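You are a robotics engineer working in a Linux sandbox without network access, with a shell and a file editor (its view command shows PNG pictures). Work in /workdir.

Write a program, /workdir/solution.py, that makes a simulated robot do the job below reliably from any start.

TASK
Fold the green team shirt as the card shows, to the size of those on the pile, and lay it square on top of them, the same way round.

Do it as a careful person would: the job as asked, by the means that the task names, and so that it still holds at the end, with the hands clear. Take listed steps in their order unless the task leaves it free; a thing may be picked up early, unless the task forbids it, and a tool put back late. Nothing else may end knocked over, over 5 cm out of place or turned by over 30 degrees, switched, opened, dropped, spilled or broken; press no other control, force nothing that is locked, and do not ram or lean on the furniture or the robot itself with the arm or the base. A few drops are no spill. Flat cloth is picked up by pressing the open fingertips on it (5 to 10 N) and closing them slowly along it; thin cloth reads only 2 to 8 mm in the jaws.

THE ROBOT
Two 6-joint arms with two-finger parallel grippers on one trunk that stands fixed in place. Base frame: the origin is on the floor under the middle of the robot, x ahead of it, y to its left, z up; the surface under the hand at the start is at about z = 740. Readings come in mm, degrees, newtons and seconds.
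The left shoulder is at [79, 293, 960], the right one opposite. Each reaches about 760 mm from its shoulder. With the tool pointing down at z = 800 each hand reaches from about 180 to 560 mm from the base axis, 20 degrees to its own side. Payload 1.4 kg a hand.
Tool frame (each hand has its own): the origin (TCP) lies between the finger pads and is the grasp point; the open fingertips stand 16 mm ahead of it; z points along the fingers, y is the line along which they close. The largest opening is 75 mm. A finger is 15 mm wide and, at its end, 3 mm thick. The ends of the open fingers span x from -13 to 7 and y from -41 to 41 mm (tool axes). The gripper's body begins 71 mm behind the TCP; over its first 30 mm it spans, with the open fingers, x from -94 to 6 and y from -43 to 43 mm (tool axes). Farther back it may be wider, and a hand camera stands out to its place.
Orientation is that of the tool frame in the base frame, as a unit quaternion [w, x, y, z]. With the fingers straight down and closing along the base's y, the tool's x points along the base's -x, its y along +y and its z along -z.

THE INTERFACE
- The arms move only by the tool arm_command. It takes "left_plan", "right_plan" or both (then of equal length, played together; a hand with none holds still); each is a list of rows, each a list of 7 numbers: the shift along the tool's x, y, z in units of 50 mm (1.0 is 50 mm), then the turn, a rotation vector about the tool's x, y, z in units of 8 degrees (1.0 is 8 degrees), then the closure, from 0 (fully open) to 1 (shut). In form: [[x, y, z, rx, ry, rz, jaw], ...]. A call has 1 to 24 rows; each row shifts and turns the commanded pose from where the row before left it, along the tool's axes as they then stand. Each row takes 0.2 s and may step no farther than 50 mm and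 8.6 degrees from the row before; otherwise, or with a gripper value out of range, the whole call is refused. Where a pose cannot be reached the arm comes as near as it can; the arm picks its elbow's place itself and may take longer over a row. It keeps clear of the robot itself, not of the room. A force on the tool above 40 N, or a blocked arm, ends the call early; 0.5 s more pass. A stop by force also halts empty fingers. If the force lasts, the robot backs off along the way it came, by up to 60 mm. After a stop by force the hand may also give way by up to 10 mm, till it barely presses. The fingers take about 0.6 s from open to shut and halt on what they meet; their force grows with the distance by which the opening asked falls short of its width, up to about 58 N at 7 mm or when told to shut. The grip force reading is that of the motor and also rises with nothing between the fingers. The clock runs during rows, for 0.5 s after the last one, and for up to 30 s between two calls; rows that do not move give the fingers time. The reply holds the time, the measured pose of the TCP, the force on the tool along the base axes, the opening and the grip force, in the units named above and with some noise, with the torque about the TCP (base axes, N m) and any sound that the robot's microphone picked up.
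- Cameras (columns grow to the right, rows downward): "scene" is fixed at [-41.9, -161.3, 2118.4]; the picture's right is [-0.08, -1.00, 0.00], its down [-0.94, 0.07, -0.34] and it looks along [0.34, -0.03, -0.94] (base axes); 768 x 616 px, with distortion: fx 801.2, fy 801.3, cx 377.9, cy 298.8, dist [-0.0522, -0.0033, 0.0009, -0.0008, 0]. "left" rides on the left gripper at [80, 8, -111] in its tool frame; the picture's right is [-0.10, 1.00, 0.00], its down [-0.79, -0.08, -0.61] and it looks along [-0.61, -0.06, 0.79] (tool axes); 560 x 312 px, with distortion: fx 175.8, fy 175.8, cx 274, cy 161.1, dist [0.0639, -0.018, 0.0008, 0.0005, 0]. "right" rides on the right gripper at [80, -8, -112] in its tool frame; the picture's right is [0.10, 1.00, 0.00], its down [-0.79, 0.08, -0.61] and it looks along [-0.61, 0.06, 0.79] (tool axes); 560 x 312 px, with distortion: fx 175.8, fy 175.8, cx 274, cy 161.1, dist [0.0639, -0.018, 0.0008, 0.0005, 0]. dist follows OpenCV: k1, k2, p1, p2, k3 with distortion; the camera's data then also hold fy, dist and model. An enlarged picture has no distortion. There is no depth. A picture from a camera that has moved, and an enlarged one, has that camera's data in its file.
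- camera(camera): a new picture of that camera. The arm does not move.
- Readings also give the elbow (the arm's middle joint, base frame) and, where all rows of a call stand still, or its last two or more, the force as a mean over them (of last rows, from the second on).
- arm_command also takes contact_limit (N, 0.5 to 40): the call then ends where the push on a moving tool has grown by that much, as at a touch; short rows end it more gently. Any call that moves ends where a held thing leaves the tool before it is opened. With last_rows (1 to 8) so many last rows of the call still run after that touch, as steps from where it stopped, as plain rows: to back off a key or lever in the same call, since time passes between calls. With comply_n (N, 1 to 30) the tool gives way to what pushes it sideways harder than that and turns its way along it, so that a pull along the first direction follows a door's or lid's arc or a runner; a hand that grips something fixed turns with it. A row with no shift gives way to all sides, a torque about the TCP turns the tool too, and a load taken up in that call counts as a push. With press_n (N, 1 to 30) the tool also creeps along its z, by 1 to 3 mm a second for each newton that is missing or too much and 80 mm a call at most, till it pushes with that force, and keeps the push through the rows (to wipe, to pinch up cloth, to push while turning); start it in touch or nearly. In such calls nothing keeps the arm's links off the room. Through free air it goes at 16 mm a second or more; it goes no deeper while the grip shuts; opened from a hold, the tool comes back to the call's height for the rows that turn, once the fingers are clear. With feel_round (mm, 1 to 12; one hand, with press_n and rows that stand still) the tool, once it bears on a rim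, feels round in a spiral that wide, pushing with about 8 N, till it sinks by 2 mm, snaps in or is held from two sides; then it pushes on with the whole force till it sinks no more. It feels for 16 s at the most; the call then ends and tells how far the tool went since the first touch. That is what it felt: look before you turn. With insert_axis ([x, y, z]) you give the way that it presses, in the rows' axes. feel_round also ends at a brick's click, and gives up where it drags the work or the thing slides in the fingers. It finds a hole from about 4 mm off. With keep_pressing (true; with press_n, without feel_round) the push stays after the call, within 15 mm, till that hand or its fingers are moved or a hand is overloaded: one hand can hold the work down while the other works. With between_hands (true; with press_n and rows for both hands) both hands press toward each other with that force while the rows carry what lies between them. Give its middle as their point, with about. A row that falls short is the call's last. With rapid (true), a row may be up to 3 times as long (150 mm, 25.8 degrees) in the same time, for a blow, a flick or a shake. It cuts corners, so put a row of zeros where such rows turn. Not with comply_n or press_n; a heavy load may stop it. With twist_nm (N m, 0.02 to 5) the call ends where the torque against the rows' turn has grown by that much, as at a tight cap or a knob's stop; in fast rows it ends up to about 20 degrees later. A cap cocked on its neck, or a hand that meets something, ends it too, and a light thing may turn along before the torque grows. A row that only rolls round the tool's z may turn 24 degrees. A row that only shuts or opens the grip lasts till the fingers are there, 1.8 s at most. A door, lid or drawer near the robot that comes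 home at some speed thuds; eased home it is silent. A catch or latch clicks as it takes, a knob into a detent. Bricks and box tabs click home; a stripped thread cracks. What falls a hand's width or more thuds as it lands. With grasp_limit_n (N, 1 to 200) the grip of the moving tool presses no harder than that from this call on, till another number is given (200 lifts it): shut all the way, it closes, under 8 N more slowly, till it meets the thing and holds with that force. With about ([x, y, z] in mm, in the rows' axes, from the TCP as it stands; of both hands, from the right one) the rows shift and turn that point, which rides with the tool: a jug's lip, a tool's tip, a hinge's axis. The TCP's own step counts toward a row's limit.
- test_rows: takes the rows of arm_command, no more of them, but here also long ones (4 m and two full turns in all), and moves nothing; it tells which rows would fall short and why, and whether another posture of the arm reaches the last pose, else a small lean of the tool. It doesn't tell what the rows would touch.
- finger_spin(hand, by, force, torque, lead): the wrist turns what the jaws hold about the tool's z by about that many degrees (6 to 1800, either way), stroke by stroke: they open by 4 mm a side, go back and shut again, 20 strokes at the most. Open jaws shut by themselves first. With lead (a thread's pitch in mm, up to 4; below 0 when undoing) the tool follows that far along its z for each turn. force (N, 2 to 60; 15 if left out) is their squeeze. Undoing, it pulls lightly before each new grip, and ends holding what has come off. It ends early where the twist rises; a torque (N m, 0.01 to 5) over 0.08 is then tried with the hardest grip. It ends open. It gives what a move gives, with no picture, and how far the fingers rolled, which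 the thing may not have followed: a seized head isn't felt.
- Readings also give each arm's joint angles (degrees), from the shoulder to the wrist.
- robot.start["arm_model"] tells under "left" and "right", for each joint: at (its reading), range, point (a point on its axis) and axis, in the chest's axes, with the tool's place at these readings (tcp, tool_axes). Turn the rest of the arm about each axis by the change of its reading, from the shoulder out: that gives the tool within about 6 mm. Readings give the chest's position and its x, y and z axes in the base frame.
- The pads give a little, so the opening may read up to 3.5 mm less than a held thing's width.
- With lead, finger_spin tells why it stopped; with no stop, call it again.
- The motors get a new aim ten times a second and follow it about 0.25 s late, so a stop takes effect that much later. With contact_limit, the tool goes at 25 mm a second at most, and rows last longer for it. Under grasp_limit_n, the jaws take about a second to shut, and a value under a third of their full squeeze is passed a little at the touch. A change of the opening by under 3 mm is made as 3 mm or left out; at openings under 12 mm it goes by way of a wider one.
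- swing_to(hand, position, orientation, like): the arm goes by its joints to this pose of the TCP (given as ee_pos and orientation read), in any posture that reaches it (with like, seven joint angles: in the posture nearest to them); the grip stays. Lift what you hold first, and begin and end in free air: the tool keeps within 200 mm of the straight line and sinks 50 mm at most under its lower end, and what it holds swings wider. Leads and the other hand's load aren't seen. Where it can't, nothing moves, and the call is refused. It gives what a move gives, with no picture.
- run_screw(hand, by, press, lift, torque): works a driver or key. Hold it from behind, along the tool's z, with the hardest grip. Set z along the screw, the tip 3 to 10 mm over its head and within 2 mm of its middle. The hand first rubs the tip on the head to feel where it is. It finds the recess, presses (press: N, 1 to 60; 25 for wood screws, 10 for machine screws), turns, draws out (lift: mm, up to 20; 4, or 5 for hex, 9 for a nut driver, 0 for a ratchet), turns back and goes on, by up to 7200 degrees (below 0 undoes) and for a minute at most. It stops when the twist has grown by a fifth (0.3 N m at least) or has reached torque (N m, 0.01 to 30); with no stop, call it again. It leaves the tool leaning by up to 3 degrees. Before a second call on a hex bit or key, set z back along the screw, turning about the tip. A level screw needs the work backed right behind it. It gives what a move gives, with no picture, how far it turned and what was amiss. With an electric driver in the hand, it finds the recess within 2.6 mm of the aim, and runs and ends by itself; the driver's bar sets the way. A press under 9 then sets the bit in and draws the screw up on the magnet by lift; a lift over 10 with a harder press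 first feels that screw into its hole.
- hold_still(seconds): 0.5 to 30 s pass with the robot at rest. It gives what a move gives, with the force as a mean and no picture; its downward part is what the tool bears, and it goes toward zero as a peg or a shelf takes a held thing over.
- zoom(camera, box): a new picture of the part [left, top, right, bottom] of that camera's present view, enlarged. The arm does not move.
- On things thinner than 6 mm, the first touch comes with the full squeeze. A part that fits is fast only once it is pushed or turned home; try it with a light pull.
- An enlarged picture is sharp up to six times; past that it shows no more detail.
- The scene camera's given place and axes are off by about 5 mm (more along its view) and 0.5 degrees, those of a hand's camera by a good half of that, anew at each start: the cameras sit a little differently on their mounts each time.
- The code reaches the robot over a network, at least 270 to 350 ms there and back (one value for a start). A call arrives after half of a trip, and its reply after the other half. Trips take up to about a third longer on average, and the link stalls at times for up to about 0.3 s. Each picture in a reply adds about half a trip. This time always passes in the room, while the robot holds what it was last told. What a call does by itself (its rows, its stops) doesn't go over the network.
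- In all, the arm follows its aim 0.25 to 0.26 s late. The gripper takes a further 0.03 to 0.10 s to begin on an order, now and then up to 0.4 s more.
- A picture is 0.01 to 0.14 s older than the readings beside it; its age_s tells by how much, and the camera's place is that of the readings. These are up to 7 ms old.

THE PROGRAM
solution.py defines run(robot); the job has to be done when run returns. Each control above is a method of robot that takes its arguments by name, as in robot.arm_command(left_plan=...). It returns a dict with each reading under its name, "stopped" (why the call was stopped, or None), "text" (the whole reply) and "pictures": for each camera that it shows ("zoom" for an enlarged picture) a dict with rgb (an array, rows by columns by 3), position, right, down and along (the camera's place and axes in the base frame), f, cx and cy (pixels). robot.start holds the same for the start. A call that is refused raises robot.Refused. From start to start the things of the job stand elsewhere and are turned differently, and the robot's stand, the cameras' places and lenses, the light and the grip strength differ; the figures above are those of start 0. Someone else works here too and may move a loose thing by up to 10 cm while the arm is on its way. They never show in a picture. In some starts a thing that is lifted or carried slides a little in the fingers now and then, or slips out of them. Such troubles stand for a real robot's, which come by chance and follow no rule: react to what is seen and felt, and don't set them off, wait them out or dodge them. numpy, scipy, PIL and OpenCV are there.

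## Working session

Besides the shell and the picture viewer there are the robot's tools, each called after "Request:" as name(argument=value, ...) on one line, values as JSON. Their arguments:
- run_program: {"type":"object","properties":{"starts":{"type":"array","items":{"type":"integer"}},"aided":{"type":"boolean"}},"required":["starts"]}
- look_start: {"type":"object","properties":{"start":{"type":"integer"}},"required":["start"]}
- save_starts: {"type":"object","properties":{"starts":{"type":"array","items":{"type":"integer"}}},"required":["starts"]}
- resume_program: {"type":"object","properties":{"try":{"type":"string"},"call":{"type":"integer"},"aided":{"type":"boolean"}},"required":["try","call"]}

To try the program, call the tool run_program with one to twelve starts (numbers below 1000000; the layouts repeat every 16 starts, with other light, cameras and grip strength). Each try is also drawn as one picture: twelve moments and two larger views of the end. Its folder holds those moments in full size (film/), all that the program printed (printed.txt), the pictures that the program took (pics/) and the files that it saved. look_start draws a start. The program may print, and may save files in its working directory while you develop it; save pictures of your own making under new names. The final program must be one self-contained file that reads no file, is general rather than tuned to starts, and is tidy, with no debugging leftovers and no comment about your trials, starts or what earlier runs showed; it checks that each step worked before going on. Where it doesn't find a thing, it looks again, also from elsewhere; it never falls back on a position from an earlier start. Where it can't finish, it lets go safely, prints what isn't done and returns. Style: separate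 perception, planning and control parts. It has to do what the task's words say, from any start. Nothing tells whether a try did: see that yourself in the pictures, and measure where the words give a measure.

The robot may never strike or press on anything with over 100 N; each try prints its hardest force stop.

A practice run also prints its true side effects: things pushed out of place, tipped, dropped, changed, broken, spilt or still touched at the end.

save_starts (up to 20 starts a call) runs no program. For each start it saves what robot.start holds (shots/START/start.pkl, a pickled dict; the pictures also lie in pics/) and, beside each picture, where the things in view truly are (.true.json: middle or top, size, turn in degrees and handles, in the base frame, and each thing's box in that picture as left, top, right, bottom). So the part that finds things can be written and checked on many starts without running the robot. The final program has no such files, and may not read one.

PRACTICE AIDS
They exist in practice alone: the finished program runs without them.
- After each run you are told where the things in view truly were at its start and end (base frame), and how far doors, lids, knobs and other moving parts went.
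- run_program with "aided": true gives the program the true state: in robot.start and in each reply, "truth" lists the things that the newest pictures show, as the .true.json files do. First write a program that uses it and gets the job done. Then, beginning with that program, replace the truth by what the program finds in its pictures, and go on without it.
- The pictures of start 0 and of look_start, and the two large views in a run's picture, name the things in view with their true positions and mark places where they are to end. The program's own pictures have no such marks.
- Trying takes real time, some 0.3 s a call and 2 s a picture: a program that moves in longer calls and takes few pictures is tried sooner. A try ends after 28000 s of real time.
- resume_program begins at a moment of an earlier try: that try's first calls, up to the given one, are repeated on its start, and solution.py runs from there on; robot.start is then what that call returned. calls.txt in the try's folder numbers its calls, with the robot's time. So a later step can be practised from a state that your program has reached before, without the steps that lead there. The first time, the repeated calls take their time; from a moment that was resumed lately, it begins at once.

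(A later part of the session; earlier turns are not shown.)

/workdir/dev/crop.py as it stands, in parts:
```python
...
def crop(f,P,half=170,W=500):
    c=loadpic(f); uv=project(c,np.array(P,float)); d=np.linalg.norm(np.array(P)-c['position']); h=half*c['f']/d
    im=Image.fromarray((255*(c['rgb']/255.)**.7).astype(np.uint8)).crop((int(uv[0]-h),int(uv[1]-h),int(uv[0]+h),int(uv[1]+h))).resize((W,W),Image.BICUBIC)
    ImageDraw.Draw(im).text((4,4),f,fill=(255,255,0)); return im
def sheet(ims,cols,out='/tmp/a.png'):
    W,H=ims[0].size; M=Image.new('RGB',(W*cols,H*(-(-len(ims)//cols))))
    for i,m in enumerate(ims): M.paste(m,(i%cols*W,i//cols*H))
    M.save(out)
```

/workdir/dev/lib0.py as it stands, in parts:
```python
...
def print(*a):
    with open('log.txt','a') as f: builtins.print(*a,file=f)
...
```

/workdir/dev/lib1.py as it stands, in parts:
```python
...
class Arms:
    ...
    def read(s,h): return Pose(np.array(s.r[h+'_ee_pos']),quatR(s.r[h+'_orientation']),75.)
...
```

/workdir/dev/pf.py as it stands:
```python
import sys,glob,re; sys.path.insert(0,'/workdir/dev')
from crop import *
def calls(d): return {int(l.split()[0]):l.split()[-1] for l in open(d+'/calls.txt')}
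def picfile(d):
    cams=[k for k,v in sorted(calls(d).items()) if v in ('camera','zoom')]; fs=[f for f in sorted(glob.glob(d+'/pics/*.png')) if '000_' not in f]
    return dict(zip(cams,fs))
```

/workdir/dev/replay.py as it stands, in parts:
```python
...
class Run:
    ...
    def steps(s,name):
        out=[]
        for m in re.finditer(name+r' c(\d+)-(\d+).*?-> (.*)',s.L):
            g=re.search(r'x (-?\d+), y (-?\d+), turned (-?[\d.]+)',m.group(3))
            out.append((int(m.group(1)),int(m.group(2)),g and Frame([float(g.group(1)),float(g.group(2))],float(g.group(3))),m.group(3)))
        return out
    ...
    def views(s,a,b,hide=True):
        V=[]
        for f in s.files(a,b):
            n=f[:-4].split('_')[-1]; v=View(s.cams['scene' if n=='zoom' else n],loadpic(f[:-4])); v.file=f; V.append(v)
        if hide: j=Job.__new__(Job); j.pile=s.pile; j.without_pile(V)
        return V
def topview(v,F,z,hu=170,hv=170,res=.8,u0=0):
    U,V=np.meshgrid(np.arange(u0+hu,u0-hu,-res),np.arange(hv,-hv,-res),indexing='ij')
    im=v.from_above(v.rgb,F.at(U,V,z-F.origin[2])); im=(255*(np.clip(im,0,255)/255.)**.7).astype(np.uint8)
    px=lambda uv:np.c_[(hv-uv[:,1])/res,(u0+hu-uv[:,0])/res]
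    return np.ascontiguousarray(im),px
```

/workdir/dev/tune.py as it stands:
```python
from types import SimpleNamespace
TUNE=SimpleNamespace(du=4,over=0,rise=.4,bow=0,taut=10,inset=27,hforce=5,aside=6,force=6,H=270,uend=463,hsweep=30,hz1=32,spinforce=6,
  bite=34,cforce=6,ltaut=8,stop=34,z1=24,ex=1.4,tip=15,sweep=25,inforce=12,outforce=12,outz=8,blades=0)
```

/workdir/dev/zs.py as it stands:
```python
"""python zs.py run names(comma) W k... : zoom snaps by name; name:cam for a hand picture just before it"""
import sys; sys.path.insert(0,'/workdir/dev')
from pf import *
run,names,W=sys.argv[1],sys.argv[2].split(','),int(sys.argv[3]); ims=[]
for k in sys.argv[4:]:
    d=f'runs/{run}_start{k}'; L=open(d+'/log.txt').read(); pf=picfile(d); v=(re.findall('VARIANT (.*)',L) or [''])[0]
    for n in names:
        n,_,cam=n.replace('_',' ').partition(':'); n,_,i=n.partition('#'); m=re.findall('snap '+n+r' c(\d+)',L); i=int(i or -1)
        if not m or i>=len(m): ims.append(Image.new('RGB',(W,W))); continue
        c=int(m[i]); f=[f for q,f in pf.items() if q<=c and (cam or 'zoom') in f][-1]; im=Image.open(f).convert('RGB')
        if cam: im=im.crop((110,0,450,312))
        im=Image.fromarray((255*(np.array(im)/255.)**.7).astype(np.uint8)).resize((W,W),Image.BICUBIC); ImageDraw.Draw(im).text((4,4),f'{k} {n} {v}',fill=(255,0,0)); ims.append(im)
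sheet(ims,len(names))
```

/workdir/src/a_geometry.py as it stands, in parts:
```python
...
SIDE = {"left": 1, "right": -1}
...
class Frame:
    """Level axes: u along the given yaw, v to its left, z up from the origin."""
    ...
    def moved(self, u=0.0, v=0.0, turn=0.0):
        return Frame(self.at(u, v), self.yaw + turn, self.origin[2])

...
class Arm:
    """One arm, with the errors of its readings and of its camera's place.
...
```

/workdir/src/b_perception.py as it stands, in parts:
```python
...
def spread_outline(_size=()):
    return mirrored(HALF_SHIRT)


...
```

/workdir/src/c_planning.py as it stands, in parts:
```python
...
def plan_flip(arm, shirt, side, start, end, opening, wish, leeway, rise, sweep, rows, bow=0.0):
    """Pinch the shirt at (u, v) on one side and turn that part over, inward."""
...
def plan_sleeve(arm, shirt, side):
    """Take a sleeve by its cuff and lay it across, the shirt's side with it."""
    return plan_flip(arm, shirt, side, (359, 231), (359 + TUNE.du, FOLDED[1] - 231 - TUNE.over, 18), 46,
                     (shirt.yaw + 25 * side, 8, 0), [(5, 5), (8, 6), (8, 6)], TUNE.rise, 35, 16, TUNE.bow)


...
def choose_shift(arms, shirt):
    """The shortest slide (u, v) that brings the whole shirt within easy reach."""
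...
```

```bash
cd /workdir; cat > dev/zz.py <<'E'
"""python zz.py run name[#i][:cam] cols W k... : one snap per start, as a grid"""
import sys,subprocess
from PIL import Image
run,name,cols,W=sys.argv[1],sys.argv[2],int(sys.argv[3]),int(sys.argv[4]); ks=sys.argv[5:]
if not ks:
    import glob; ks=sorted((d.split('start')[1] for d in glob.glob(f'/workdir/runs/{run}_start*')),key=int)
subprocess.run(['python','/workdir/dev/zs.py',run,name,str(W),*ks],check=True)
im=Image.open('/tmp/a.png'); w=im.size[0]; rows=-(-len(ks)//cols); o=Image.new('RGB',(cols*w,rows*W))
for i in range(len(ks)): o.paste(im.crop((0,i*W,w,(i+1)*W)),((i%cols)*w,(i//cols)*W))
o.save('/tmp/a.png')
E
python dev/zz.py 016 seen#0 4 400; for d in runs/016_*; do echo "${d: -3} $(grep VARIANT $d/log.txt | cut -c9-) $(grep -m1 'print at' $d/log.txt | cut -c5- | sed 's/{.*//')"; done
```

```text
208 (12, 0, 12, 1.4, 15, 25, 6, 34, 34, 8) print at [ 30.8 -13.1] -4.4 true [[-99,-102,23],[118,-105,-5],[118,115,2],[-106,109,4],[128,-10,-10]] top 35 [[95,117,-54],[91,-96,5],[29,36,9],[51,-16,10],[128,-10,-10]] top 35 
209 (8, 1, 12, 1.4, 0, 25, 6, 34, 34, 3) print at [18.9 -7.6] -0.9 true [[-111,96,19],[-102,-92,16],[113,-104,8],[118,118,-15],[123,-4,8]] top 34 [[122,114,-6],[108,-50,13],[39,32,13],[61,-8,11],[123,-4,8]] top 34 
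210 (16, 0, 16, 1.4, 30, 10, 8, 34, 34, 8) print at [ 23.8 -29.3] -6.0 true [[-96,111,13],[-104,-105,29],[105,-126,-10],[120,116,-7],[125,-32,-4]] top 43 [[116,119,-17],[71,-101,9],[44,20,14],[46,-9,5],[125,-32,-4]] top 43 
211 (12, 0, 10, 2, 15, 25, 6, 42, 42, 8) print at [ 21.3 -10.9] -2.5 true [[-108,-98,25],[109,-113,17],[110,115,0],[-109,99,22],[123,-10,-1]] top 38 [[118,91,12],[79,-76,10],[40,42,9],[44,-27,5],[123,-10,-1]] top 38 
212 (12, 0, 8, 1, 15, 25, 8, 34, 34, 3) print at [ 27.3 -13. ] -2.0 true [[-108,-100,25],[99,-137,-46],[123,111,-3],[-93,106,20],[127,-12,-9]] top 34 [[124,103,3],[93,-139,-55],[47,22,9],[52,-13,5],[127,-12,-9]] top 34 
213 (8, 1, 12, 2, 30, 25, 6, 34, 34, 8) print at [23.1 -5.3] -1.1 true [[-112,-95,24],[110,-108,11],[110,111,2],[-103,99,24],[122,-3,0]] top 35 [[114,71,8],[109,-96,7],[37,11,8],[47,-27,6],[122,-3,0]] top 35 
214 (16, 0, 12, 1.4, 15, 10, 6, 26, 26, 8) print at [22.2 -9.7] -0.1 true [[-110,-106,13],[107,-125,-15],[110,119,5],[-111,101,17],[125,-6,-5]] top 32 [[107,118,-20],[100,-127,-23],[42,22,12],[41,-20,5],[125,-6,-5]] top 32 
215 (12, 1, 18, 1, 0, 25, 8, 42, 42, 8) print at [26.3  0.5] 3.2 true [[-99,-104,27],[103,-124,-10],[108,123,6],[-111,90,19],[127,10,-8]] top 32 [[96,119,-18],[110,-97,-1],[48,13,11],[53,-12,8],[127,10,-8]] top 32 
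216 (12, 0, 16, 2, 0, 10, 6, 34, 34, 3) print at [ 24.  -17.6] -2.6 true [[-106,-104,20],[111,-112,4],[119,133,0],[-103,103,10],[124,-17,-2]] top 35 [[114,136,-9],[105,-109,-11],[31,33,13],[52,-20,5],[124,-17,-2]] top 35 
218 (8, 0, 8, 1.4, 30, 25, 5, 42, 42, 3) print at [26.5 -5.1] 0.6 true [[-108,98,11],[-107,-103,25],[100,-136,-13],[105,128,-18],[125,1,-5]] top 30 [[109,115,-3],[107,-123,-4],[43,38,10],[42,-14,5],[125,1,-5]] top 30 
219 (12, 0, 12, 1.4, 15, 25, 8, 26, 26, 3) print at [ 24.1 -46.4] -10.8 true [[-85,110,2],[-111,-112,11],[114,-135,3],[109,126,2],[123,-64,2]] top 36 [[75,107,-18],[116,-77,8],[35,18,7],[101,39,6],[123,-64,2]] top 36 
223 (16, 0, 12, 1, 30, 10, 6, 34, 34, 8) print at [21.3 -8.2] 0.0 true [[-107,107,6],[-110,-103,21],[105,-118,0],[111,127,-43],[124,-1,-3]] top 34 [[106,126,-52],[110,-109,3],[36,44,14],[29,6,5],[124,-1,-3]] top 34 
```

View /tmp/a.png

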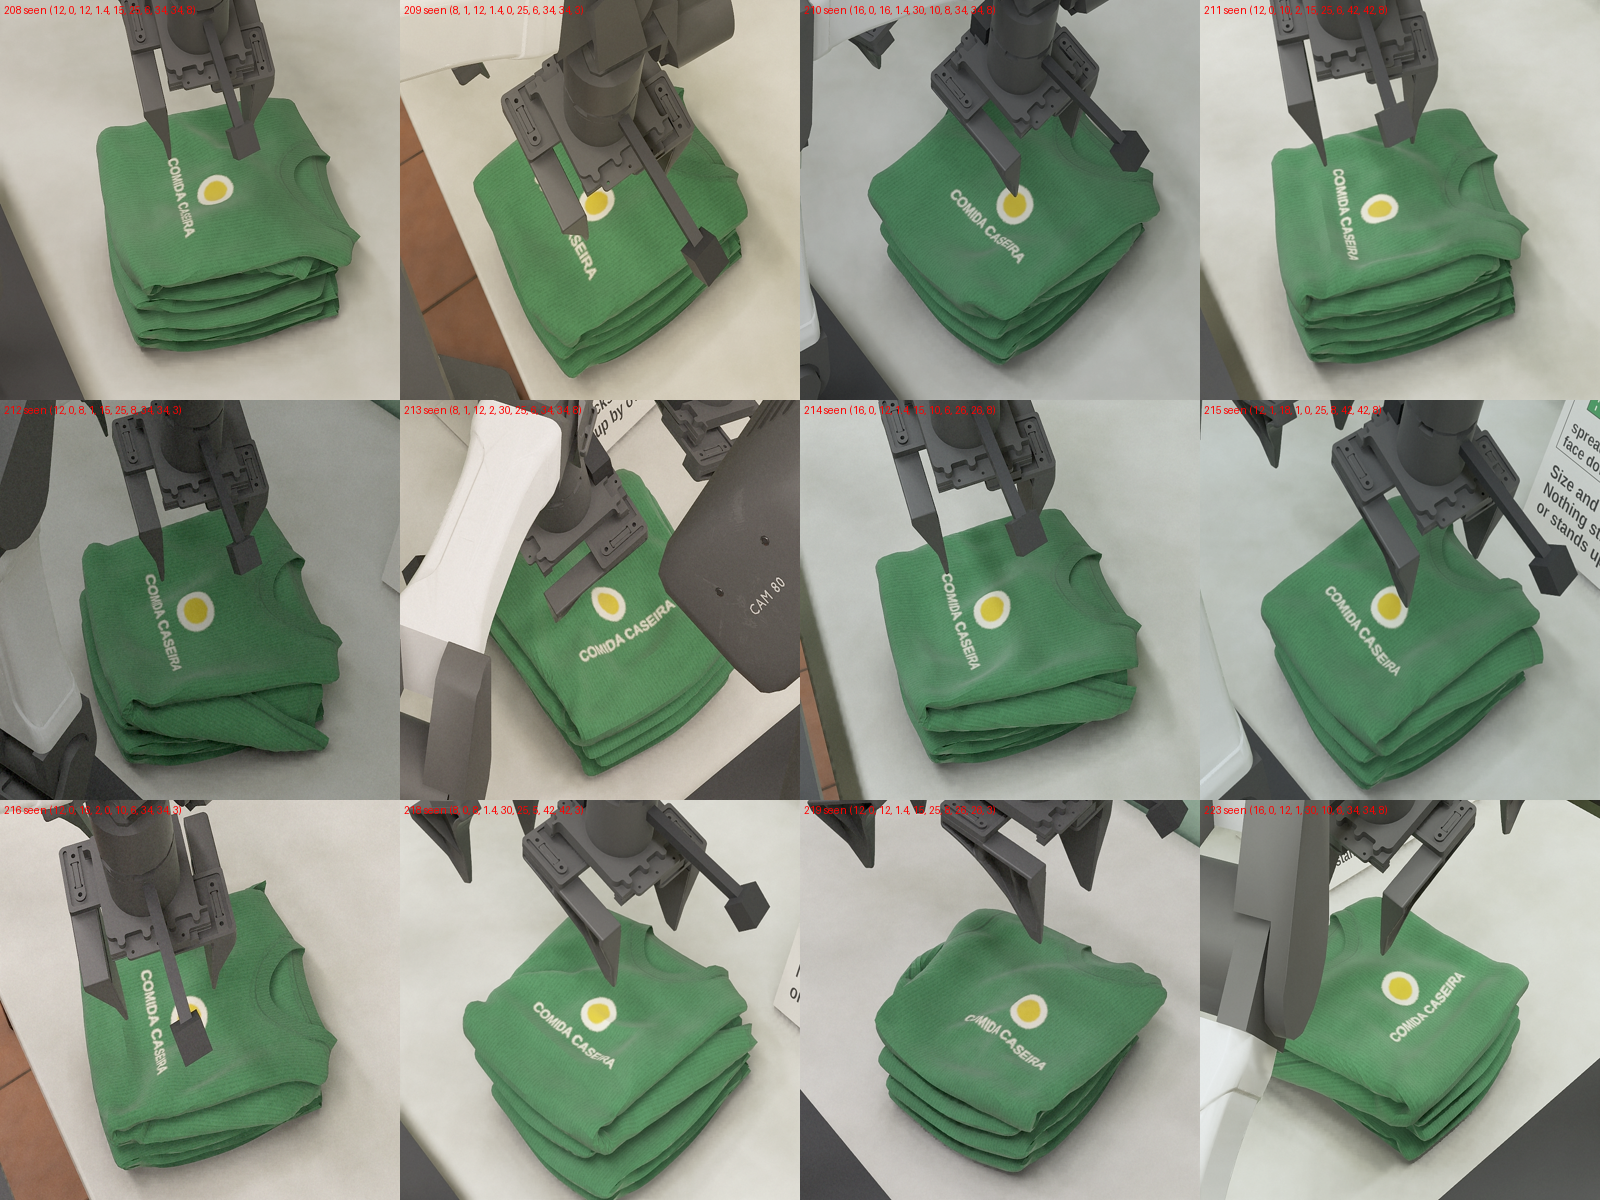

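```bash
cd /workdir; python dev/zs.py 016 pinched,hanging,carried,laid 380 208 212 214 223; for k in 208 212 214 223 211 213; do echo == $k; grep -E 'snap (hem free|pinched|hanging|carried)' runs/016_start$k/log.txt | cut -c8-190; done
```

```text
== 208
hem free c56 own [[463,-68,28],[471,103,31],[386,-36,18],[394,31,17],[490,5,2]] top 46 corners [[272,107,13],[262,-106,14],[475,-110,5],[485,120,27],[490,5,2]] top 46
pinched c86 own [[91,-82,11],[78,105,27],[0,-38,13],[2,28,17],[101,5,2]] top 39 corners [[101,-112,20],[88,124,22],[-104,107,4],[-104,-104,2],[101,5,2]] top 39
hanging c89 own [[-32,128,110],[-28,-59,91],[3,42,181],[-4,-25,163],[14,-2,73]] top 324 corners [[-59,126,116],[-78,-73,117],[8,-104,288],[15,106,248],[14,-2,73]] top 324
carried c91 own [[139,119,1],[133,-66,0],[161,31,81],[144,-23,60],[177,-12,-16]] top 233 corners [[78,-89,25],[169,-102,5],[177,110,8],[118,122,49],[177,-12,-16]] top 233
== 212
hem free c55 own [[466,-81,46],[445,87,49],[392,-30,19],[396,28,18],[491,5,2]] top 58 corners [[263,103,17],[268,-111,16],[477,-110,4],[483,100,7],[491,5,2]] top 58
pinched c114 own [[107,-86,20],[79,65,32],[-5,-32,16],[-2,21,14],[98,7,2]] top 48 corners [[90,102,7],[-110,104,3],[-104,-111,5],[111,-105,18],[98,7,2]] top 48
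hanging c117 own [[-20,108,91],[-10,-110,77],[2,34,157],[-7,-16,164],[27,8,73]] top 320 corners [[-36,-110,98],[26,-97,93],[16,119,147],[-42,121,95],[27,8,73]] top 320
carried c119 own [[123,102,-6],[115,-114,-3],[147,28,70],[134,-7,65],[146,2,-13]] top 231 corners [[92,-113,19],[162,-102,185],[163,116,68],[110,117,-2],[146,2,-13]] top 231
== 214
hem free c62 own [[490,-94,24],[488,92,27],[387,-18,12],[395,31,25],[492,-1,2]] top 42 corners [[265,-102,17],[497,-107,23],[501,98,32],[266,102,19],[492,-1,2]] top 42
pinched c94 own [[94,-92,21],[91,98,24],[-6,-11,15],[-1,39,23],[98,7,2]] top 40 corners [[98,-107,21],[104,104,19],[-123,100,4],[-117,-94,0],[98,7,2]] top 40
hanging c97 own [[-17,113,91],[-36,-108,91],[-6,18,164],[-21,-33,169],[8,-2,73]] top 320 corners [[-45,127,104],[-52,-119,96],[12,-104,275],[15,105,150],[8,-2,73]] top 320
carried c99 own [[123,108,-8],[104,-116,-1],[142,12,66],[125,-22,62],[150,-5,-18]] top 227 corners [[88,-127,5],[160,-108,183],[166,113,13],[94,114,5],[150,-5,-18]] top 227
== 223
hem free c63 own [[518,-95,5],[515,90,33],[395,-43,17],[388,11,21],[502,7,2]] top 39 corners [[287,112,13],[280,-102,13],[518,-115,17],[522,104,23],[502,7,2]] top 39
pinched c96 own [[105,-96,2],[92,92,28],[-16,-48,11],[-28,6,18],[83,9,2]] top 36 corners [[106,-116,18],[94,108,19],[-115,102,3],[-119,-107,10],[83,9,2]] top 36
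hanging c99 own [[-39,127,91],[-17,-95,84],[11,50,178],[-15,-3,179],[7,-1,81]] top 323 corners [[-51,-101,95],[12,-105,282],[17,108,247],[-52,124,121],[7,-1,81]] top 323
carried c101 own [[142,119,-19],[137,-97,-5],[174,30,78],[139,-8,77],[184,-15,-10]] top 235 corners [[126,120,10],[100,-104,5],[167,-108,0],[178,110,4],[184,-15,-10]] top 235
== 211
hem free c56 own [[494,-77,21],[444,93,43],[383,-25,17],[385,47,16],[479,6,2]] top 55 corners [[254,103,15],[256,-96,20],[492,-95,16],[472,102,6],[479,6,2]] top 55
pinched c88 own [[122,-90,17],[87,89,34],[14,-28,15],[13,40,17],[108,-2,2]] top 45 corners [[119,-107,12],[103,102,31],[-85,97,6],[-85,-106,1],[108,-2,2]] top 45
hanging c91 own [[-43,87,92],[-57,-70,109],[-15,31,174],[-12,-40,174],[-6,-1,81]] top 325 corners [[-53,111,101],[-68,-90,110],[0,-98,258],[4,97,247],[-6,-1,81]] top 325
carried c93 own [[121,78,-8],[102,-70,17],[140,27,76],[141,-31,70],[167,-6,-9]] top 237 corners [[87,-92,20],[155,-98,155],[168,108,7],[108,98,0],[167,-6,-9]] top 237
== 213
hem free c62 own [[475,-81,22],[484,90,28],[377,-7,19],[398,31,9],[484,1,2]] top 38 corners [[263,105,15],[258,-100,16],[490,-95,18],[495,99,20],[484,1,2]] top 38
pinched c98 own [[97,-79,18],[101,88,27],[-4,-9,16],[17,29,9],[102,0,2]] top 34 corners [[109,102,21],[-98,95,11],[-99,-98,1],[111,-93,25],[102,0,2]] top 34
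hanging c101 own [[-37,84,104],[-32,-73,87],[-14,5,177],[-10,-31,163],[6,5,82]] top 324 corners [[-56,-92,97],[6,-97,256],[1,102,136],[-47,104,102],[6,5,82]] top 324
carried c103 own [[107,75,6],[111,-75,0],[132,7,79],[134,-26,66],[145,0,-9]] top 231 corners [[83,-91,11],[156,-96,167],[161,92,169],[96,98,5],[145,0,-9]] top 231
```

View /tmp/a.png

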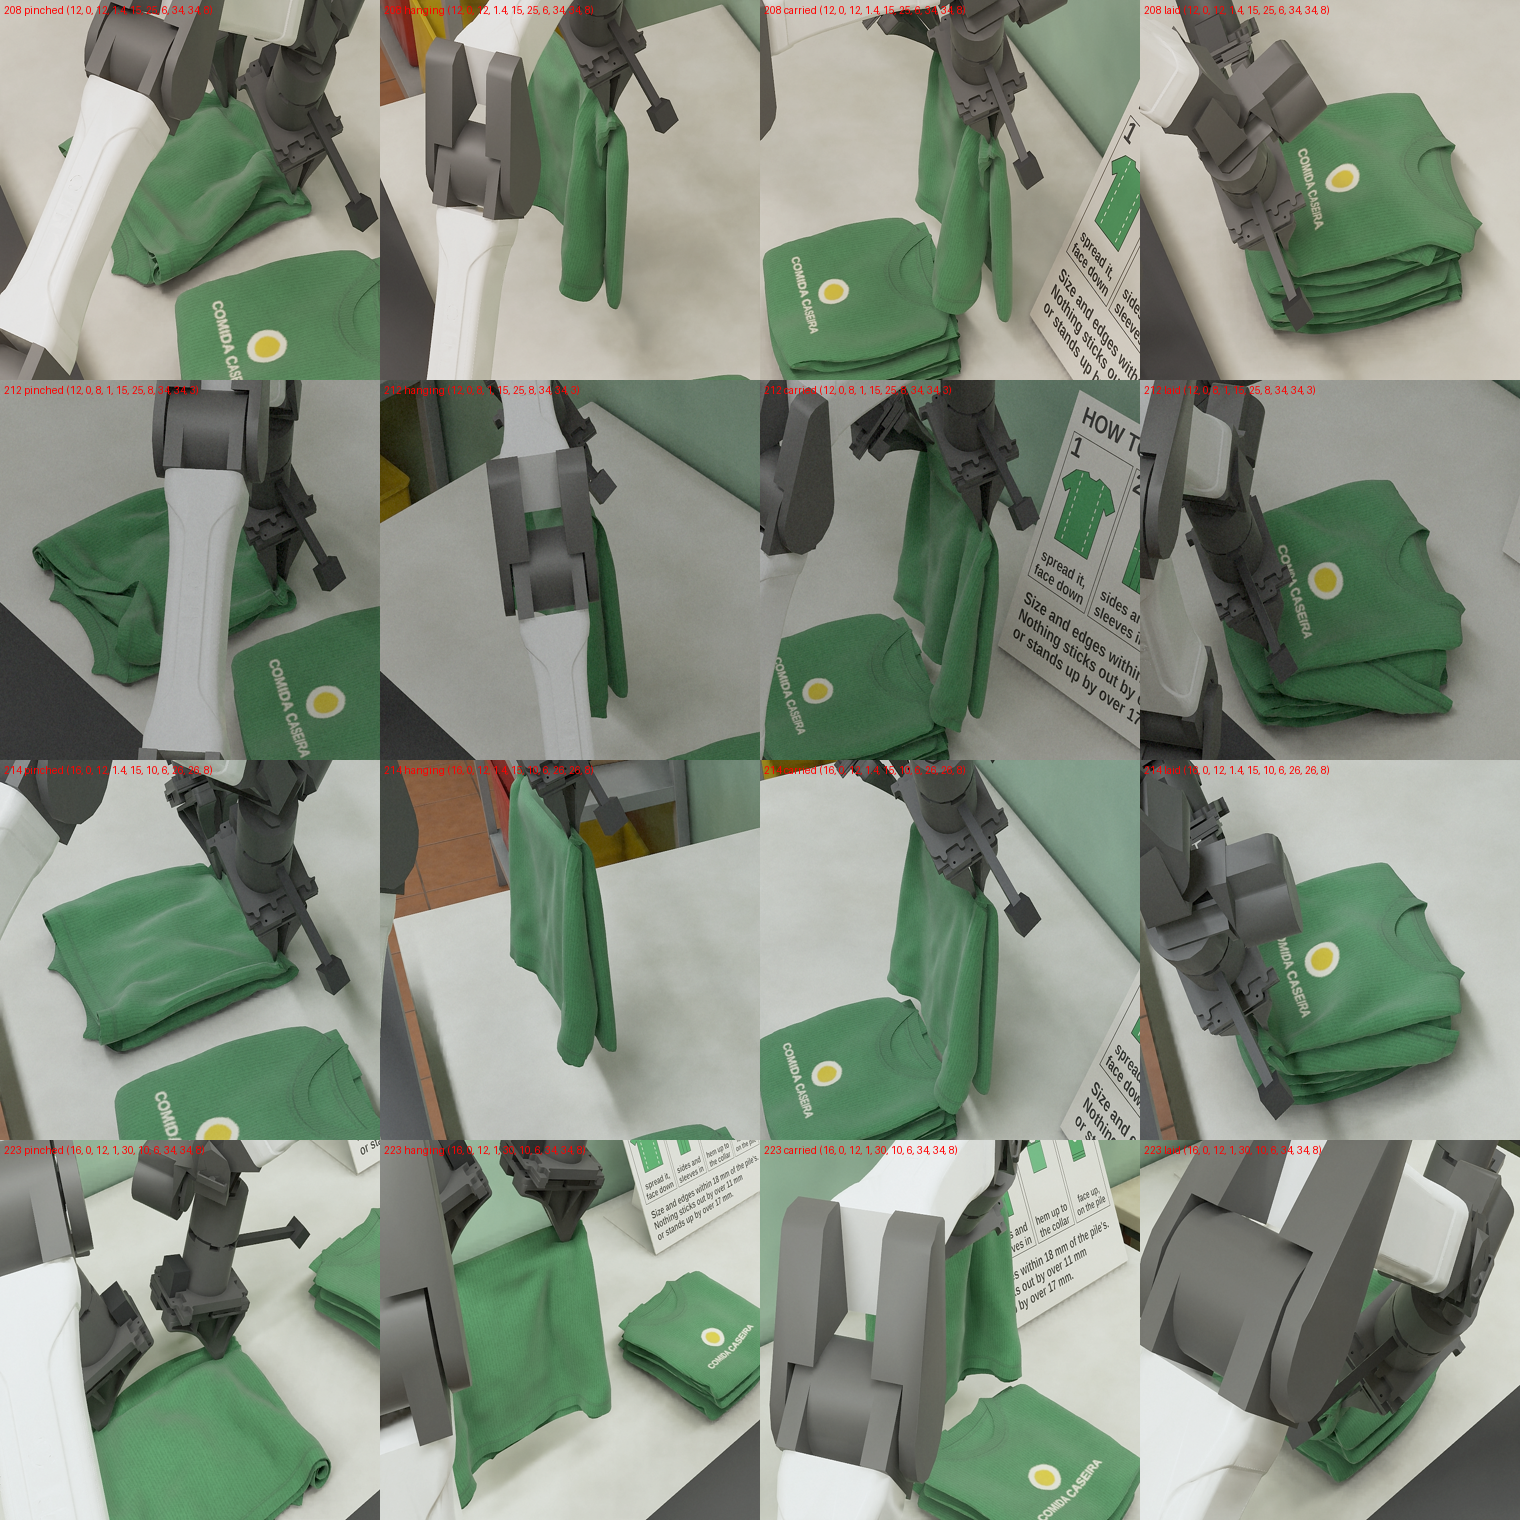

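```bash
cd /workdir; for k in 19 24 25 26 27 22 28; do echo "== $k $(grep VARIANT runs/011_start$k/log.txt)"; grep -E '^flip|op=[0-9]\.|op=-' runs/011_start$k/log.txt | head -9 | sed 's/t=.*rt=[0-9]* //; s/ err.*op/ op/' | cut -c1-100; done; grep -n "^TUNE" -A4 runs/011_start16/solution.py | cut -c1-250
```

```text
== 19 VARIANT B 8 34
  c31 left n=14 room=10 at=[250. 217. 759.] [  3. -15.   0.] op=2.3
flip c28-32 cpu 0.1 -> None
  c36 left n=14 room=11 at=[589. 313. 756.] [28. 16.  0.] op=0.0
== 24 VARIANT D 8 34
  c29 left n=11 room=23 at=[316.  71. 828.] [-42.   6.  -0.] op=0.0
  c30 left n=16 room=26 at=[301.  75. 827.] [-42.   4.   1.] op=0.0
  c37 left n=14 room=24 at=[286. 213. 759.] [  4. -10.   0.] op=2.8
flip c34-38 cpu 0.1 -> None
  c42 left n=14 room=21 at=[614. 318. 760.] [29. 23.  1.] op=2.8
flip c39-44 cpu 0.2 -> None
  c48 left n=14 room=8 at=[ 309. -103.  761.] [  9. -10.  -2.] op=2.0
flip c45-49 cpu 0.1 -> None
  c53 right n=14 room=15 at=[ 642. -154.  756.] [-21.  39.  -1.] op=0.0
== 25 VARIANT B 2 28
  c31 left n=14 room=40 at=[338. 363. 759.] [-12.  -9.   1.] op=2.6
flip c28-32 cpu 0.1 -> None
  c36 left n=14 room=19 at=[680. 364. 761.] [14. 40.  1.] op=0.0
== 26 VARIANT C 14 42
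  c31 left n=14 room=-4 at=[228. 155. 760.] [ 30. -26.   1.] op=2.2
flip c28-32 cpu 0.1 -> None
  c36 left n=14 room=27 at=[537. 318. 755.] [40.  7.  2.] op=0.0
== 27 VARIANT D 2 28
  c29 right n=14 room=25 at=[631. -54. 827.] [24. 49.  0.] op=0.0
  c30 right n=19 room=10 at=[681. -46. 825.] [24. 49.  0.] op=0.0
  c37 left n=14 room=5 at=[260.  94. 758.] [  0. -10.   1.] op=3.1
flip c34-38 cpu 0.1 -> None
  c42 left n=14 room=20 at=[590. 179. 754.] [26. 23.  2.] op=2.3
flip c39-44 cpu 0.2 -> None
  c48 right n=14 room=7 at=[ 263. -218.  757.] [  1. -10.  -0.] op=2.1
flip c45-49 cpu 0.1 -> None
  c53 right n=14 room=12 at=[ 596. -298.  754.] [-24.  15.  -1.] op=0.0
== 22 VARIANT B 14 42
  c31 left n=14 room=15 at=[251. 214. 759.] [ -6. -20.   0.] op=1.9
flip c28-32 cpu 0.1 -> None
  c36 left n=14 room=16 at=[593. 261. 756.] [19. 15.  2.] op=1.9
flip c33-38 cpu 0.2 -> None
  c42 right n=14 room=-1 at=[ 221. -106.  760.] [ -5. -20.  -0.] op=1.8
flip c39-43 cpu 0.1 -> None
  c47 right n=14 room=9 at=[ 559. -212.  757.] [-30.   8.   0.] op=1.3
flip c44-49 cpu 0.1 -> None
  c64 left n=14 room=5 at=[243. 141. 759.] [-94.  32.  -4.] op=4.0
== 28 VARIANT C 8 34
  c31 left n=14 room=35 at=[297. 169. 759.] [ -0. -10.  -0.] op=4.4
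flip c28-32 cpu 0.1 -> None
  c36 left n=14 room=19 at=[637. 247. 760.] [25. 32.  1.] op=4.1
flip c33-38 cpu 0.2 -> None
  c42 right n=14 room=30 at=[ 296. -151.  757.] [  0. -10.  -0.] op=2.2
flip c39-43 cpu 0.1 -> None
  c47 right n=14 room=20 at=[ 634. -226.  758.] [-25.  32.  -1.] op=2.8
flip c44-49 cpu 0.1 -> None
  c60 left n=14 room=41 at=[300.  91. 760.] [-89.  20.  -0.] op=3.0
1257:TUNE=SimpleNamespace(du=4,over=0,rise=.4,bow=0,cg=24,cu=18,cdu=0,cover=0,crise=.8,csweep=22,taut=8,corner=True,inset=27,hforce=5,
1258-  lean=-38,bite=34,clampz=6,stop=35,z1=20,ex=1.4,tip=15,cforce=8,force=6,H=270,uend=475,hsweep=30,hz1=32,spinforce=6,mark=(-24,0))
1259-import os,re,time,builtins,pickle,traceback,json
1260-np.set_printoptions(precision=1,suppress=True,linewidth=220)
1261-_m=re.search(r'start(\d+)',os.getcwd()); START=int(_m.group(1)) if _m else int(os.environ.get('START',0))
```

```bash
cd /workdir; for k in 209 213 215 208 219 210 218; do echo "== $k $(grep VARIANT runs/016_start$k/log.txt)"; awk '/^place/{f=1} f' runs/016_start$k/log.txt | grep -E '^place|^    pile|print at|^stroke' | sed 's/true \[\[.*{/{/; s/ cpu.*//' | uniq | cut -c1-200; done
```

```text
== 209 VARIANT (8, 1, 12, 1.4, 0, 25, 6, 34, 34, 3)
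place x 360, y -200, turned 1.8
stroke c59-63
stroke c67-70
    pile x 456, y -313, turned 2.3 z 803 | true x 454, y -311, turned 3.0 {2: (454, -311, 792, 3), 1: (461, -314, 771, 4), 0: (465, -310, 750, 2)}
stroke c80-84
    pile x 371, y -210, turned 1.0 z 803 | true x 369, y -206, turned 2.0 {2: (369, -206, 792, 2), 1: (377, -213, 771, 3), 0: (380, -209, 750, 0)}
    print at [18.9 -7.6] -0.9 {2: (369, -206, 792, 2), 1: (377, -213, 771, 3), 0: (380, -209, 750, 0)}
stroke c106-110
    print at [  94.9 -107. ] 3.0 {2: (446, -305, 792, 3), 1: (454, -310, 771, 4), 0: (459, -307, 750, 1)}
== 213 VARIANT (8, 1, 12, 2, 30, 25, 6, 34, 34, 8)
place x 380, y -160, turned -9.4
stroke c66-70
stroke c74-77
    pile x 326, y -304, turned -11.1 z 803 | true x 323, y -308, turned -10.0 {2: (323, -308, 792, -10), 1: (324, -322, 771, -9), 0: (331, -318, 750, -12)}
stroke c85-89
    pile x 379, y -182, turned -1.8 z 803 | true x 376, y -185, turned -1.0 {2: (376, -185, 792, -1), 1: (376, -198, 771, -1), 0: (382, -195, 750, -3)}
    print at [23.1 -5.3] -1.1 {2: (376, -185, 792, -1), 1: (376, -198, 771, -1), 0: (382, -195, 750, -3)}
stroke c111-115
    print at [ -26.3 -130.3] -11.8 {2: (328, -297, 792, -10), 1: (327, -317, 771, -9), 0: (333, -314, 750, -12)}
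== 215 VARIANT (12, 1, 18, 1, 0, 25, 8, 42, 42, 8)
place x 360, y -180, turned -11.3
stroke c66-70
    pile x 315, y -268, turned -11.8 z 803 | true x 320, y -271, turned -11.0 {2: (320, -271, 792, -11), 1: (321, -286, 771, -10), 0: (327, -280, 750, -13)}
stroke c78-82
    pile x 354, y -196, turned -7.3 z 803 | true x 359, y -200, turned -7.0 {2: (359, -200, 792, -7), 1: (360, -212, 771, -6), 0: (366, -210, 750, -9)}
    print at [26.3  0.5] 3.2 {2: (358, -200, 792, -7), 1: (360, -212, 771, -6), 0: (366, -210, 750, -9)}
stroke c104-108
    print at [  0.2 -76.9] 1.1 {2: (326, -270, 792, -9), 1: (328, -284, 771, -8), 0: (334, -281, 750, -10)}
== 208 VARIANT (12, 0, 12, 1.4, 15, 25, 6, 34, 34, 8)
place x 380, y -160, turned -13.0
stroke c60-64
    pile x 333, y -327, turned -13.0 z 803 | true x 334, y -324, turned -13.0 {2: (334, -324, 792, -13), 1: (335, -340, 771, -11), 0: (342, -333, 750, -14)}
stroke c72-77
    pile x 382, y -176, turned -10.5 z 803 | true x 383, y -174, turned -10.0 {2: (383, -174, 792, -10), 1: (382, -195, 771, -10), 0: (388, -192, 750, -12)}
    print at [ 30.8 -13.1] -4.4 {2: (383, -174, 792, -10), 1: (382, -195, 771, -10), 0: (388, -192, 750, -12)}
stroke c99-103
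    print at [  10.6 -161.1] -3.7 {2: (340, -300, 792, -11), 1: (339, -321, 771, -11), 0: (346, -316, 750, -13)}
== 219 VARIANT (12, 0, 12, 1.4, 15, 25, 8, 26, 26, 3)
place x 380, y -200, turned 8.0
stroke c66-70
    pile x 386, y -553, turned 27.0 z 803 | true x 393, y -559, turned 28.0 {2: (393, -559, 792, 28), 1: (399, -564, 771, 29), 0: (401, -556, 750, 26)}
stroke c80-85
    pile x 381, y -217, turned 13.9 z 803 | true x 389, y -217, turned 15.0 {2: (389, -217, 792, 15), 1: (395, -219, 771, 16), 0: (399, -213, 750, 13)}
    print at [ 24.1 -46.4] -10.8 {2: (389, -217, 792, 15), 1: (395, -219, 771, 16), 0: (399, -213, 750, 13)}
stroke c107-112
    print at [ -37.1 -203.8] -21.5 {2: (390, -240, 792, 15), 1: (396, -242, 771, 16), 0: (400, -235, 750, 14)}
stroke c119-123
    print at [ 23.6 -45. ] -10.5 {2: (390, -240, 792, 15), 1: (396, -242, 771, 16), 0: (400, -235, 750, 14)}
stroke c130-134
    print at [ 23.6 -46.7] -10.9 {2: (390, -240, 792, 15), 1: (396, -242, 771, 16), 0: (400, -235, 750, 14)}
== 210 VARIANT (16, 0, 16, 1.4, 30, 10, 8, 34, 34, 8)
place x 380, y -200, turned 8.0
stroke c66-70
    pile x 410, y -508, turned 20.6 z 803 | true x 411, y -517, turned 21.0 {2: (411, -517, 792, 21), 1: (417, -522, 771, 22), 0: (420, -512, 750, 20)}
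stroke c80-85
    pile x 379, y -210, turned 6.7 z 803 | true x 385, y -213, turned 7.0 {2: (385, -213, 792, 7), 1: (391, -215, 771, 8), 0: (396, -210, 750, 5)}
    print at [ 23.8 -29.3] -6.0 {2: (385, -213, 792, 7), 1: (391, -215, 771, 8), 0: (396, -210, 750, 5)}
stroke c107-113
    print at [  26.4 -303.1] 7.1 {2: (389, -430, 792, 17), 1: (395, -432, 771, 18), 0: (399, -423, 750, 16)}
stroke c120-125
    print at [ 24.  -30.6] -5.8 {2: (389, -430, 792, 17), 1: (395, -432, 771, 18), 0: (399, -423, 750, 16)}
stroke c132-137
    print at [ 24.6 -31.5] -6.3 {2: (389, -430, 792, 17), 1: (395, -432, 771, 19), 0: (399, -423, 750, 16)}
== 218 VARIANT (8, 0, 8, 1.4, 30, 25, 5, 42, 42, 3)
place x 380, y -200, turned 2.0
stroke c59-63
stroke c67-70
    pile x 356, y -354, turned 1.6 z 803 | true x 361, y -353, turned 2.0 {2: (361, -353, 792, 2), 1: (368, -358, 771, 3), 0: (370, -354, 750, 0)}
stroke c78-84
    pile x 379, y -226, turned 5.2 z 803 | true x 385, y -227, turned 5.0 {2: (385, -227, 792, 5), 1: (389, -253, 771, 5), 0: (394, -250, 750, 3)}
    print at [26.5 -5.1] 0.6 {2: (385, -227, 792, 5), 1: (389, -253, 771, 5), 0: (394, -250, 750, 3)}
stroke c106-110
    print at [  -1.  -128.4] -2.2 {2: (374, -299, 792, 3), 1: (377, -327, 771, 3), 0: (380, -324, 750, 1)}
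```

```bash
cd /workdir; for k in 209 213 215; do echo "== $k"; grep 'print at' runs/016_start$k/log.txt | sed 's/.*true //; s/{.*//'; awk '/print at/{f=1} f' runs/016_start$k/log.txt | grep '^  c.*right' | head -5 | sed 's/rt=[0-9]* //' | cut -c1-150; done; python dev/zs.py 016 seen#0,end 400 209 213 215;  python - <<'E'
from PIL import Image
im=Image.open('/tmp/a.png'); W=400
o=Image.new('RGB',(3*W,2*W))
for i in range(3):
    for j in range(2): o.paste(im.crop((j*W,i*W,j*W+W,i*W+W)),(i*W,j*W))
o.save('/tmp/a.png')
E
```

```text
== 209
[[-111,96,19],[-102,-92,16],[113,-104,8],[118,118,-15],[123,-4,8]] top 34 [[122,114,-6],[108,-50,13],[39,32,13],[61,-8,11],[123,-4,8]] top 34 
[[-107,93,12],[-100,-93,19],[117,-103,9],[119,118,-15],[124,-5,7]] top 37 [[123,114,-6],[109,-51,12],[39,33,9],[62,-8,9],[124,-5,7]] top 37 
  c107 t=186.9 right n=15 room=8 at=[ 359. -260.  898.] [ 76. -39.   0.] err=[ 0.3 -0.3 -1.2] F=[0.3, -0.6, 0.7] op=75.0
  c108 t=191.5 right n=19 room=12 at=[ 434. -353.  828.] [ 77. -39.   2.] err=[-0.5  1.4 36. ] F=[-4.0, 3.2, 12.7] op=74.8
  c109 t=193.1 right n=3 room=29 at=[ 443. -364.  827.] [ 77. -39.   2.] err=[-1.3  1.4 35.5] F=[-7.8, 3.0, 13.4] op=74.4
  c110 t=195.3 right n=7 room=13 at=[ 444. -361.  899.] [ 77. -40.   0.] err=[-0.5  2.2 -4. ] F=[2.4, 1.2, -2.1] op=75.0
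  c112 t=200.2 right n=15 room=8 at=[ 409. -247.  985.] [-26.  -8.  16.] err=[ 1.1  0.3 -3.9] F=[-3.0, 1.0, -2.2] op=75.0
== 213
[[-112,-95,24],[110,-108,11],[110,111,2],[-103,99,24],[122,-3,0]] top 35 [[114,71,8],[109,-96,7],[37,11,8],[47,-27,6],[122,-3,0]] top 35 
[[-117,-97,18],[107,-114,13],[109,112,4],[-103,97,25],[122,-11,-1]] top 33 [[114,72,8],[107,-100,6],[34,7,8],[47,-27,5],[122,-11,-1]] top 33 
  c112 t=210.2 right n=20 room=14 at=[ 348. -142.  899.] [-55. -39.  -0.] err=[-0.7 -2.4  0.4] F=[1.5, -0.1, -0.4] op=74.5
  c113 t=214.9 right n=19 room=18 at=[ 313. -251.  829.] [-65. -39.   1.] err=[ 5.3 17.7 29. ] F=[3.7, 5.2, 13.0] op=74.2
  c114 t=216.4 right n=3 room=35 at=[ 306. -259.  829.] [-65. -39.   1.] err=[ 7.7 16.2 28.6] F=[4.5, 5.4, 12.2] op=74.2
  c115 t=218.7 right n=7 room=13 at=[ 305. -256.  901.] [-65. -40.   0.] err=[ 0.9  1.1 -1.8] F=[3.7, -1.8, -2.4] op=74.5
  c116 t=223.8 right n=20 room=10 at=[ 283. -398.  969.] [79. 12.  0.] err=[ 1.   0.7 -1.2] F=[3.4, -2.7, 2.9] op=74.5
== 215
[[-99,-104,27],[103,-124,-10],[108,123,6],[-111,90,19],[127,10,-8]] top 32 [[96,119,-18],[110,-97,-1],[48,13,11],[53,-12,8],[127,10,-8]] top 32 
[[-101,-106,25],[106,-120,-1],[108,119,8],[-111,89,21],[127,7,-9]] top 31 [[96,118,-17],[110,-98,-1],[49,12,9],[54,-12,5],[127,7,-9]] top 31 
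  c105 t=192.9 right n=16 room=10 at=[ 351. -247.  898.] [ 86. -39.   0.] err=[ 0.1  0.5 -1.1] F=[-1.4, -2.2, -0.4] op=74.5
  c106 t=197.0 right n=16 room=13 at=[ 323. -303.  825.] [ 84. -36.  -2.] err=[18.1 -2.  37.3] F=[4.1, 7.6, 19.8] op=74.2
  c107 t=198.5 right n=3 room=43 at=[ 313. -321.  826.] [ 84. -37.  -2.] err=[21.6 -3.1 37.8] F=[4.5, 9.0, 21.0] op=74.2
  c108 t=200.8 right n=7 room=18 at=[ 309. -321.  901.] [ 81. -40.   0.] err=[ 1.2 -2.2 -1.9] F=[3.8, 4.0, -1.8] op=74.5
  c109 t=206.4 right n=17 room=9 at=[ 273. -364.  968.] [78. 18. -0.] err=[ 3.1 -0.2 -1.9] F=[1.3, -1.4, -0.1] op=74.5
```

View /tmp/a.png

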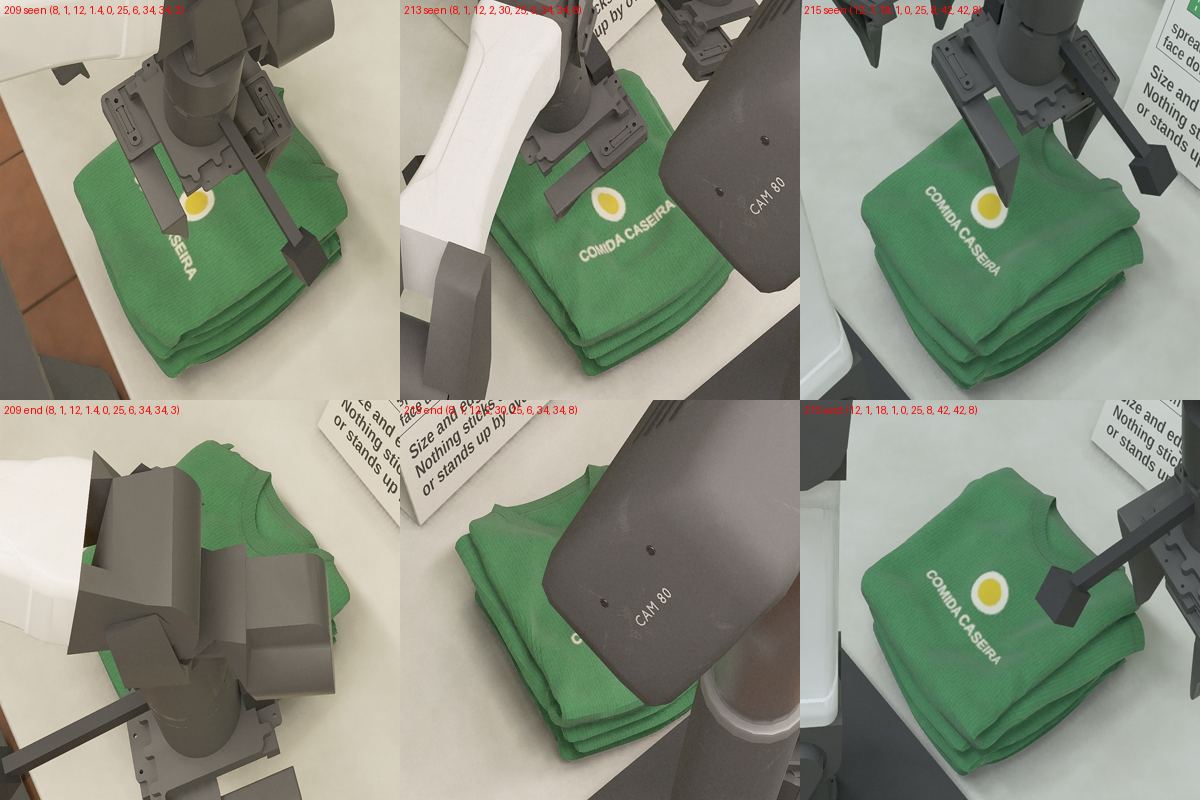

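```bash
cd /workdir; cat > /tmp/f3.py <<'E'
exec(open('/workdir/dev/replay.py').read())
arms={h:Arm(h) for h in SIDE}
L=[(240,64,0),(258,136,-1),(194,-13,-5),(238,56,3),(224,10,12),(196,125,4),(224,58,-6),(204,213,-11),(280,56,3),(285,206,-11),(268,-3,15),(200,-66,0),(272,15,1),(230,26,6),(274,127,9),(201,22,1)]
def corner(cu):
  def f(arm,shirt,side):
    return plan_flip(arm,shirt,side,(cu,158),(cu,20,14),44,(shirt.yaw,0,0),[(6,6),(6,5),(8,4)],.7,22,9)
  return f
for k,(x,y,a) in enumerate(L):
    sh=Frame((x,y),a); sft=choose_shift(arms,sh); sh=sh.moved(*sft); s=f'{k:2} {str(sh):28}'
    for side in (1,-1):
        for cu in (20,90):
            s+=' |'
            for h in SIDE:
                p=corner(cu)(arms[h],sh,side); s+=' %4.0f(%3.0f,%3.0f)'%(p.room,p.grip.angles[0]-a,p.grip.angles[1])
        s+=' slv'+''.join(' %3.0f'%plan_sleeve(arms[h],sh,side).room for h in SIDE)
    print(s)
E
python /tmp/f3.py
```

```text
 0 x 240, y 64, turned 0.0      |    9(  0,-18)  -19(-36,-30) |   16(  0,  0)    2( 36, 30) slv  10 -67 |    2(  0,-18)    0(  0,-18) |    3(  0,  0)    1(  0,  0) slv -11  12
 1 x 258, y 136, turned -1.0    |   10(  0, -6)  -52( 36, 30) |   25(  0,  0)  -47( 36, 30) slv  15 -108 |   11(  0,-12)   10(  0,-12) |   24(  0,  0)   10(  0,  0) slv   8  -4
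 2 x 240, y -13, turned -5.0    |   10(  0,-12)    4(-18, -6) |   11(  0,  0)    4( 12, 18) slv   9 -27 |    4( 36,-18)    6(  0,-18) |    3(-30, 24)    6(  0,  0) slv -48  13
 3 x 238, y 56, turned 3.0      |    9(  0,-18)  -17(-36,-24) |   15(  0,  0)    4( 36, 30) slv  14 -66 |    9(  0,-12)    0(  0,-12) |    1(  6,  0)    5(  0,  0) slv -10   9
 4 x 224, y 10, turned 12.0     |    5(  0,-30)    7(-36,-30) |    9(  0,-12)  -13( 36, 18) slv  14 -46 |    4( 12, -6)    6(  0, -6) |    1(  0, 18)   -0(  0,  0) slv -11  11
 5 x 240, y 125, turned 4.0     |   11(  0,-18)  -56(-36,-30) |   25(  0,  0)  -34( 36, 30) slv  15 -102 |   11(  0,-12)    6(  0,-12) |   24(  0,  0)    8(  0,  0) slv  14  -1
 6 x 224, y 58, turned -6.0     |    8(  0,-12)   -3(-36,-30) |   17(  0,  0)    6( 36, 30) slv  14 -50 |    0(  6,-24)    6(  0,-24) |    6(  0,  0)    4(  0,  0) slv -10  12
 7 x 262, y 200, turned -11.0   |   12(  0,  0)  -84( 36, 30) |   35(  0,  0)  -90( 36, 30) slv  13 -125 |    7(  0,-18)    8(  0,-18) |   34(  0,  0)   11(  0,  0) slv  15  -7
 8 x 280, y 56, turned 3.0      |    8(  0,  0)  -17( 36, 24) |    8(  0,  0)   -3( 36, 30) slv  13 -83 |    8(  0,  0)    5(  0,  0) |    9(  0, 18)   12(  0,  0) slv -31   4
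 9 x 285, y 206, turned -11.0   |   15(  0,  0)  -92( 36, 30) |   33(  0,  0)  -99( 36, 30) slv  12 -137 |   16(  0,-12)    7(  0,-12) |   32(  0,  0)    8(  0,  0) slv  15 -21
10 x 268, y -3, turned 15.0     |    7(  6,-18)    0(-36,-18) |   13(  0,  0)    5( 24, 24) slv  12 -50 |    4(-12, 24)    4(  0,  0) |    3(-12, 30)    9(  0,  0) slv -35   9
11 x 250, y -60, turned 0.0     |    5(  0,-12)    7(  0,-12) |    2(  0,  0)    5(  0,  6) slv  10 -18 |  -22( 36,-24)    9(  0,-12) |    2(-36, 30)   14(  0,  0) slv -70  18
12 x 272, y 15, turned 1.0      |   11(  0, -6)   -8(-36,-18) |    1(  0,  0)    4( 12, 30) slv  10 -60 |   -0( 24,  6)    4(  0,  0) |    4( -6, 24)    3(  0,  0) slv -45  14
13 x 230, y 26, turned 6.0      |    7(  0,-24)    0(-36,-24) |   10(  0,  0)   -3( 36, 24) slv  13 -51 |    7( 12,-12)   10(  0,-12) |    1(  0, 12)    9(  0,  0) slv -16  10
14 x 262, y 127, turned 9.0     |    6(  0,-18)  -56( 36, 30) |   22(  0,  0)  -38( 36, 30) slv  13 -111 |   13(  0,  0)   10(  0,  0) |   20(  0,  0)   11(  0,  0) slv   5 -23
15 x 201, y 22, turned 1.0      |    9(  0,-30)    7(-30,-30) |   10(  0, -6)  -15( 36, 18) slv  14 -33 |    5( 12,-24)    9(  0,-24) |    1( 18,  0)    2(  0,  0) slv  -9   6
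```

```bash
cd /workdir; python - <<'E'
exec(open('/workdir/dev/replay.py').read())
from PIL import Image
ims=[]
for k in (19,25,26,22,28,29,24,27):
    r=Run(f'runs/011_start{k}'); F=(r.steps('find_spread') or r.steps('survey'))[-1][2]
    fl=r.steps('flip')
    a,b,_,_=fl[0]
    V=r.views(a,b+1,False)
    if not V: continue
    im,px=topview(V[-1],F,744,300,320,1.6,240)
    cv2.polylines(im,[px(spread_outline()).astype(np.int32)],True,(255,0,0),1); ims.append(Image.fromarray(im))
sheet(ims,4)
E
```

```text
(no output)
```

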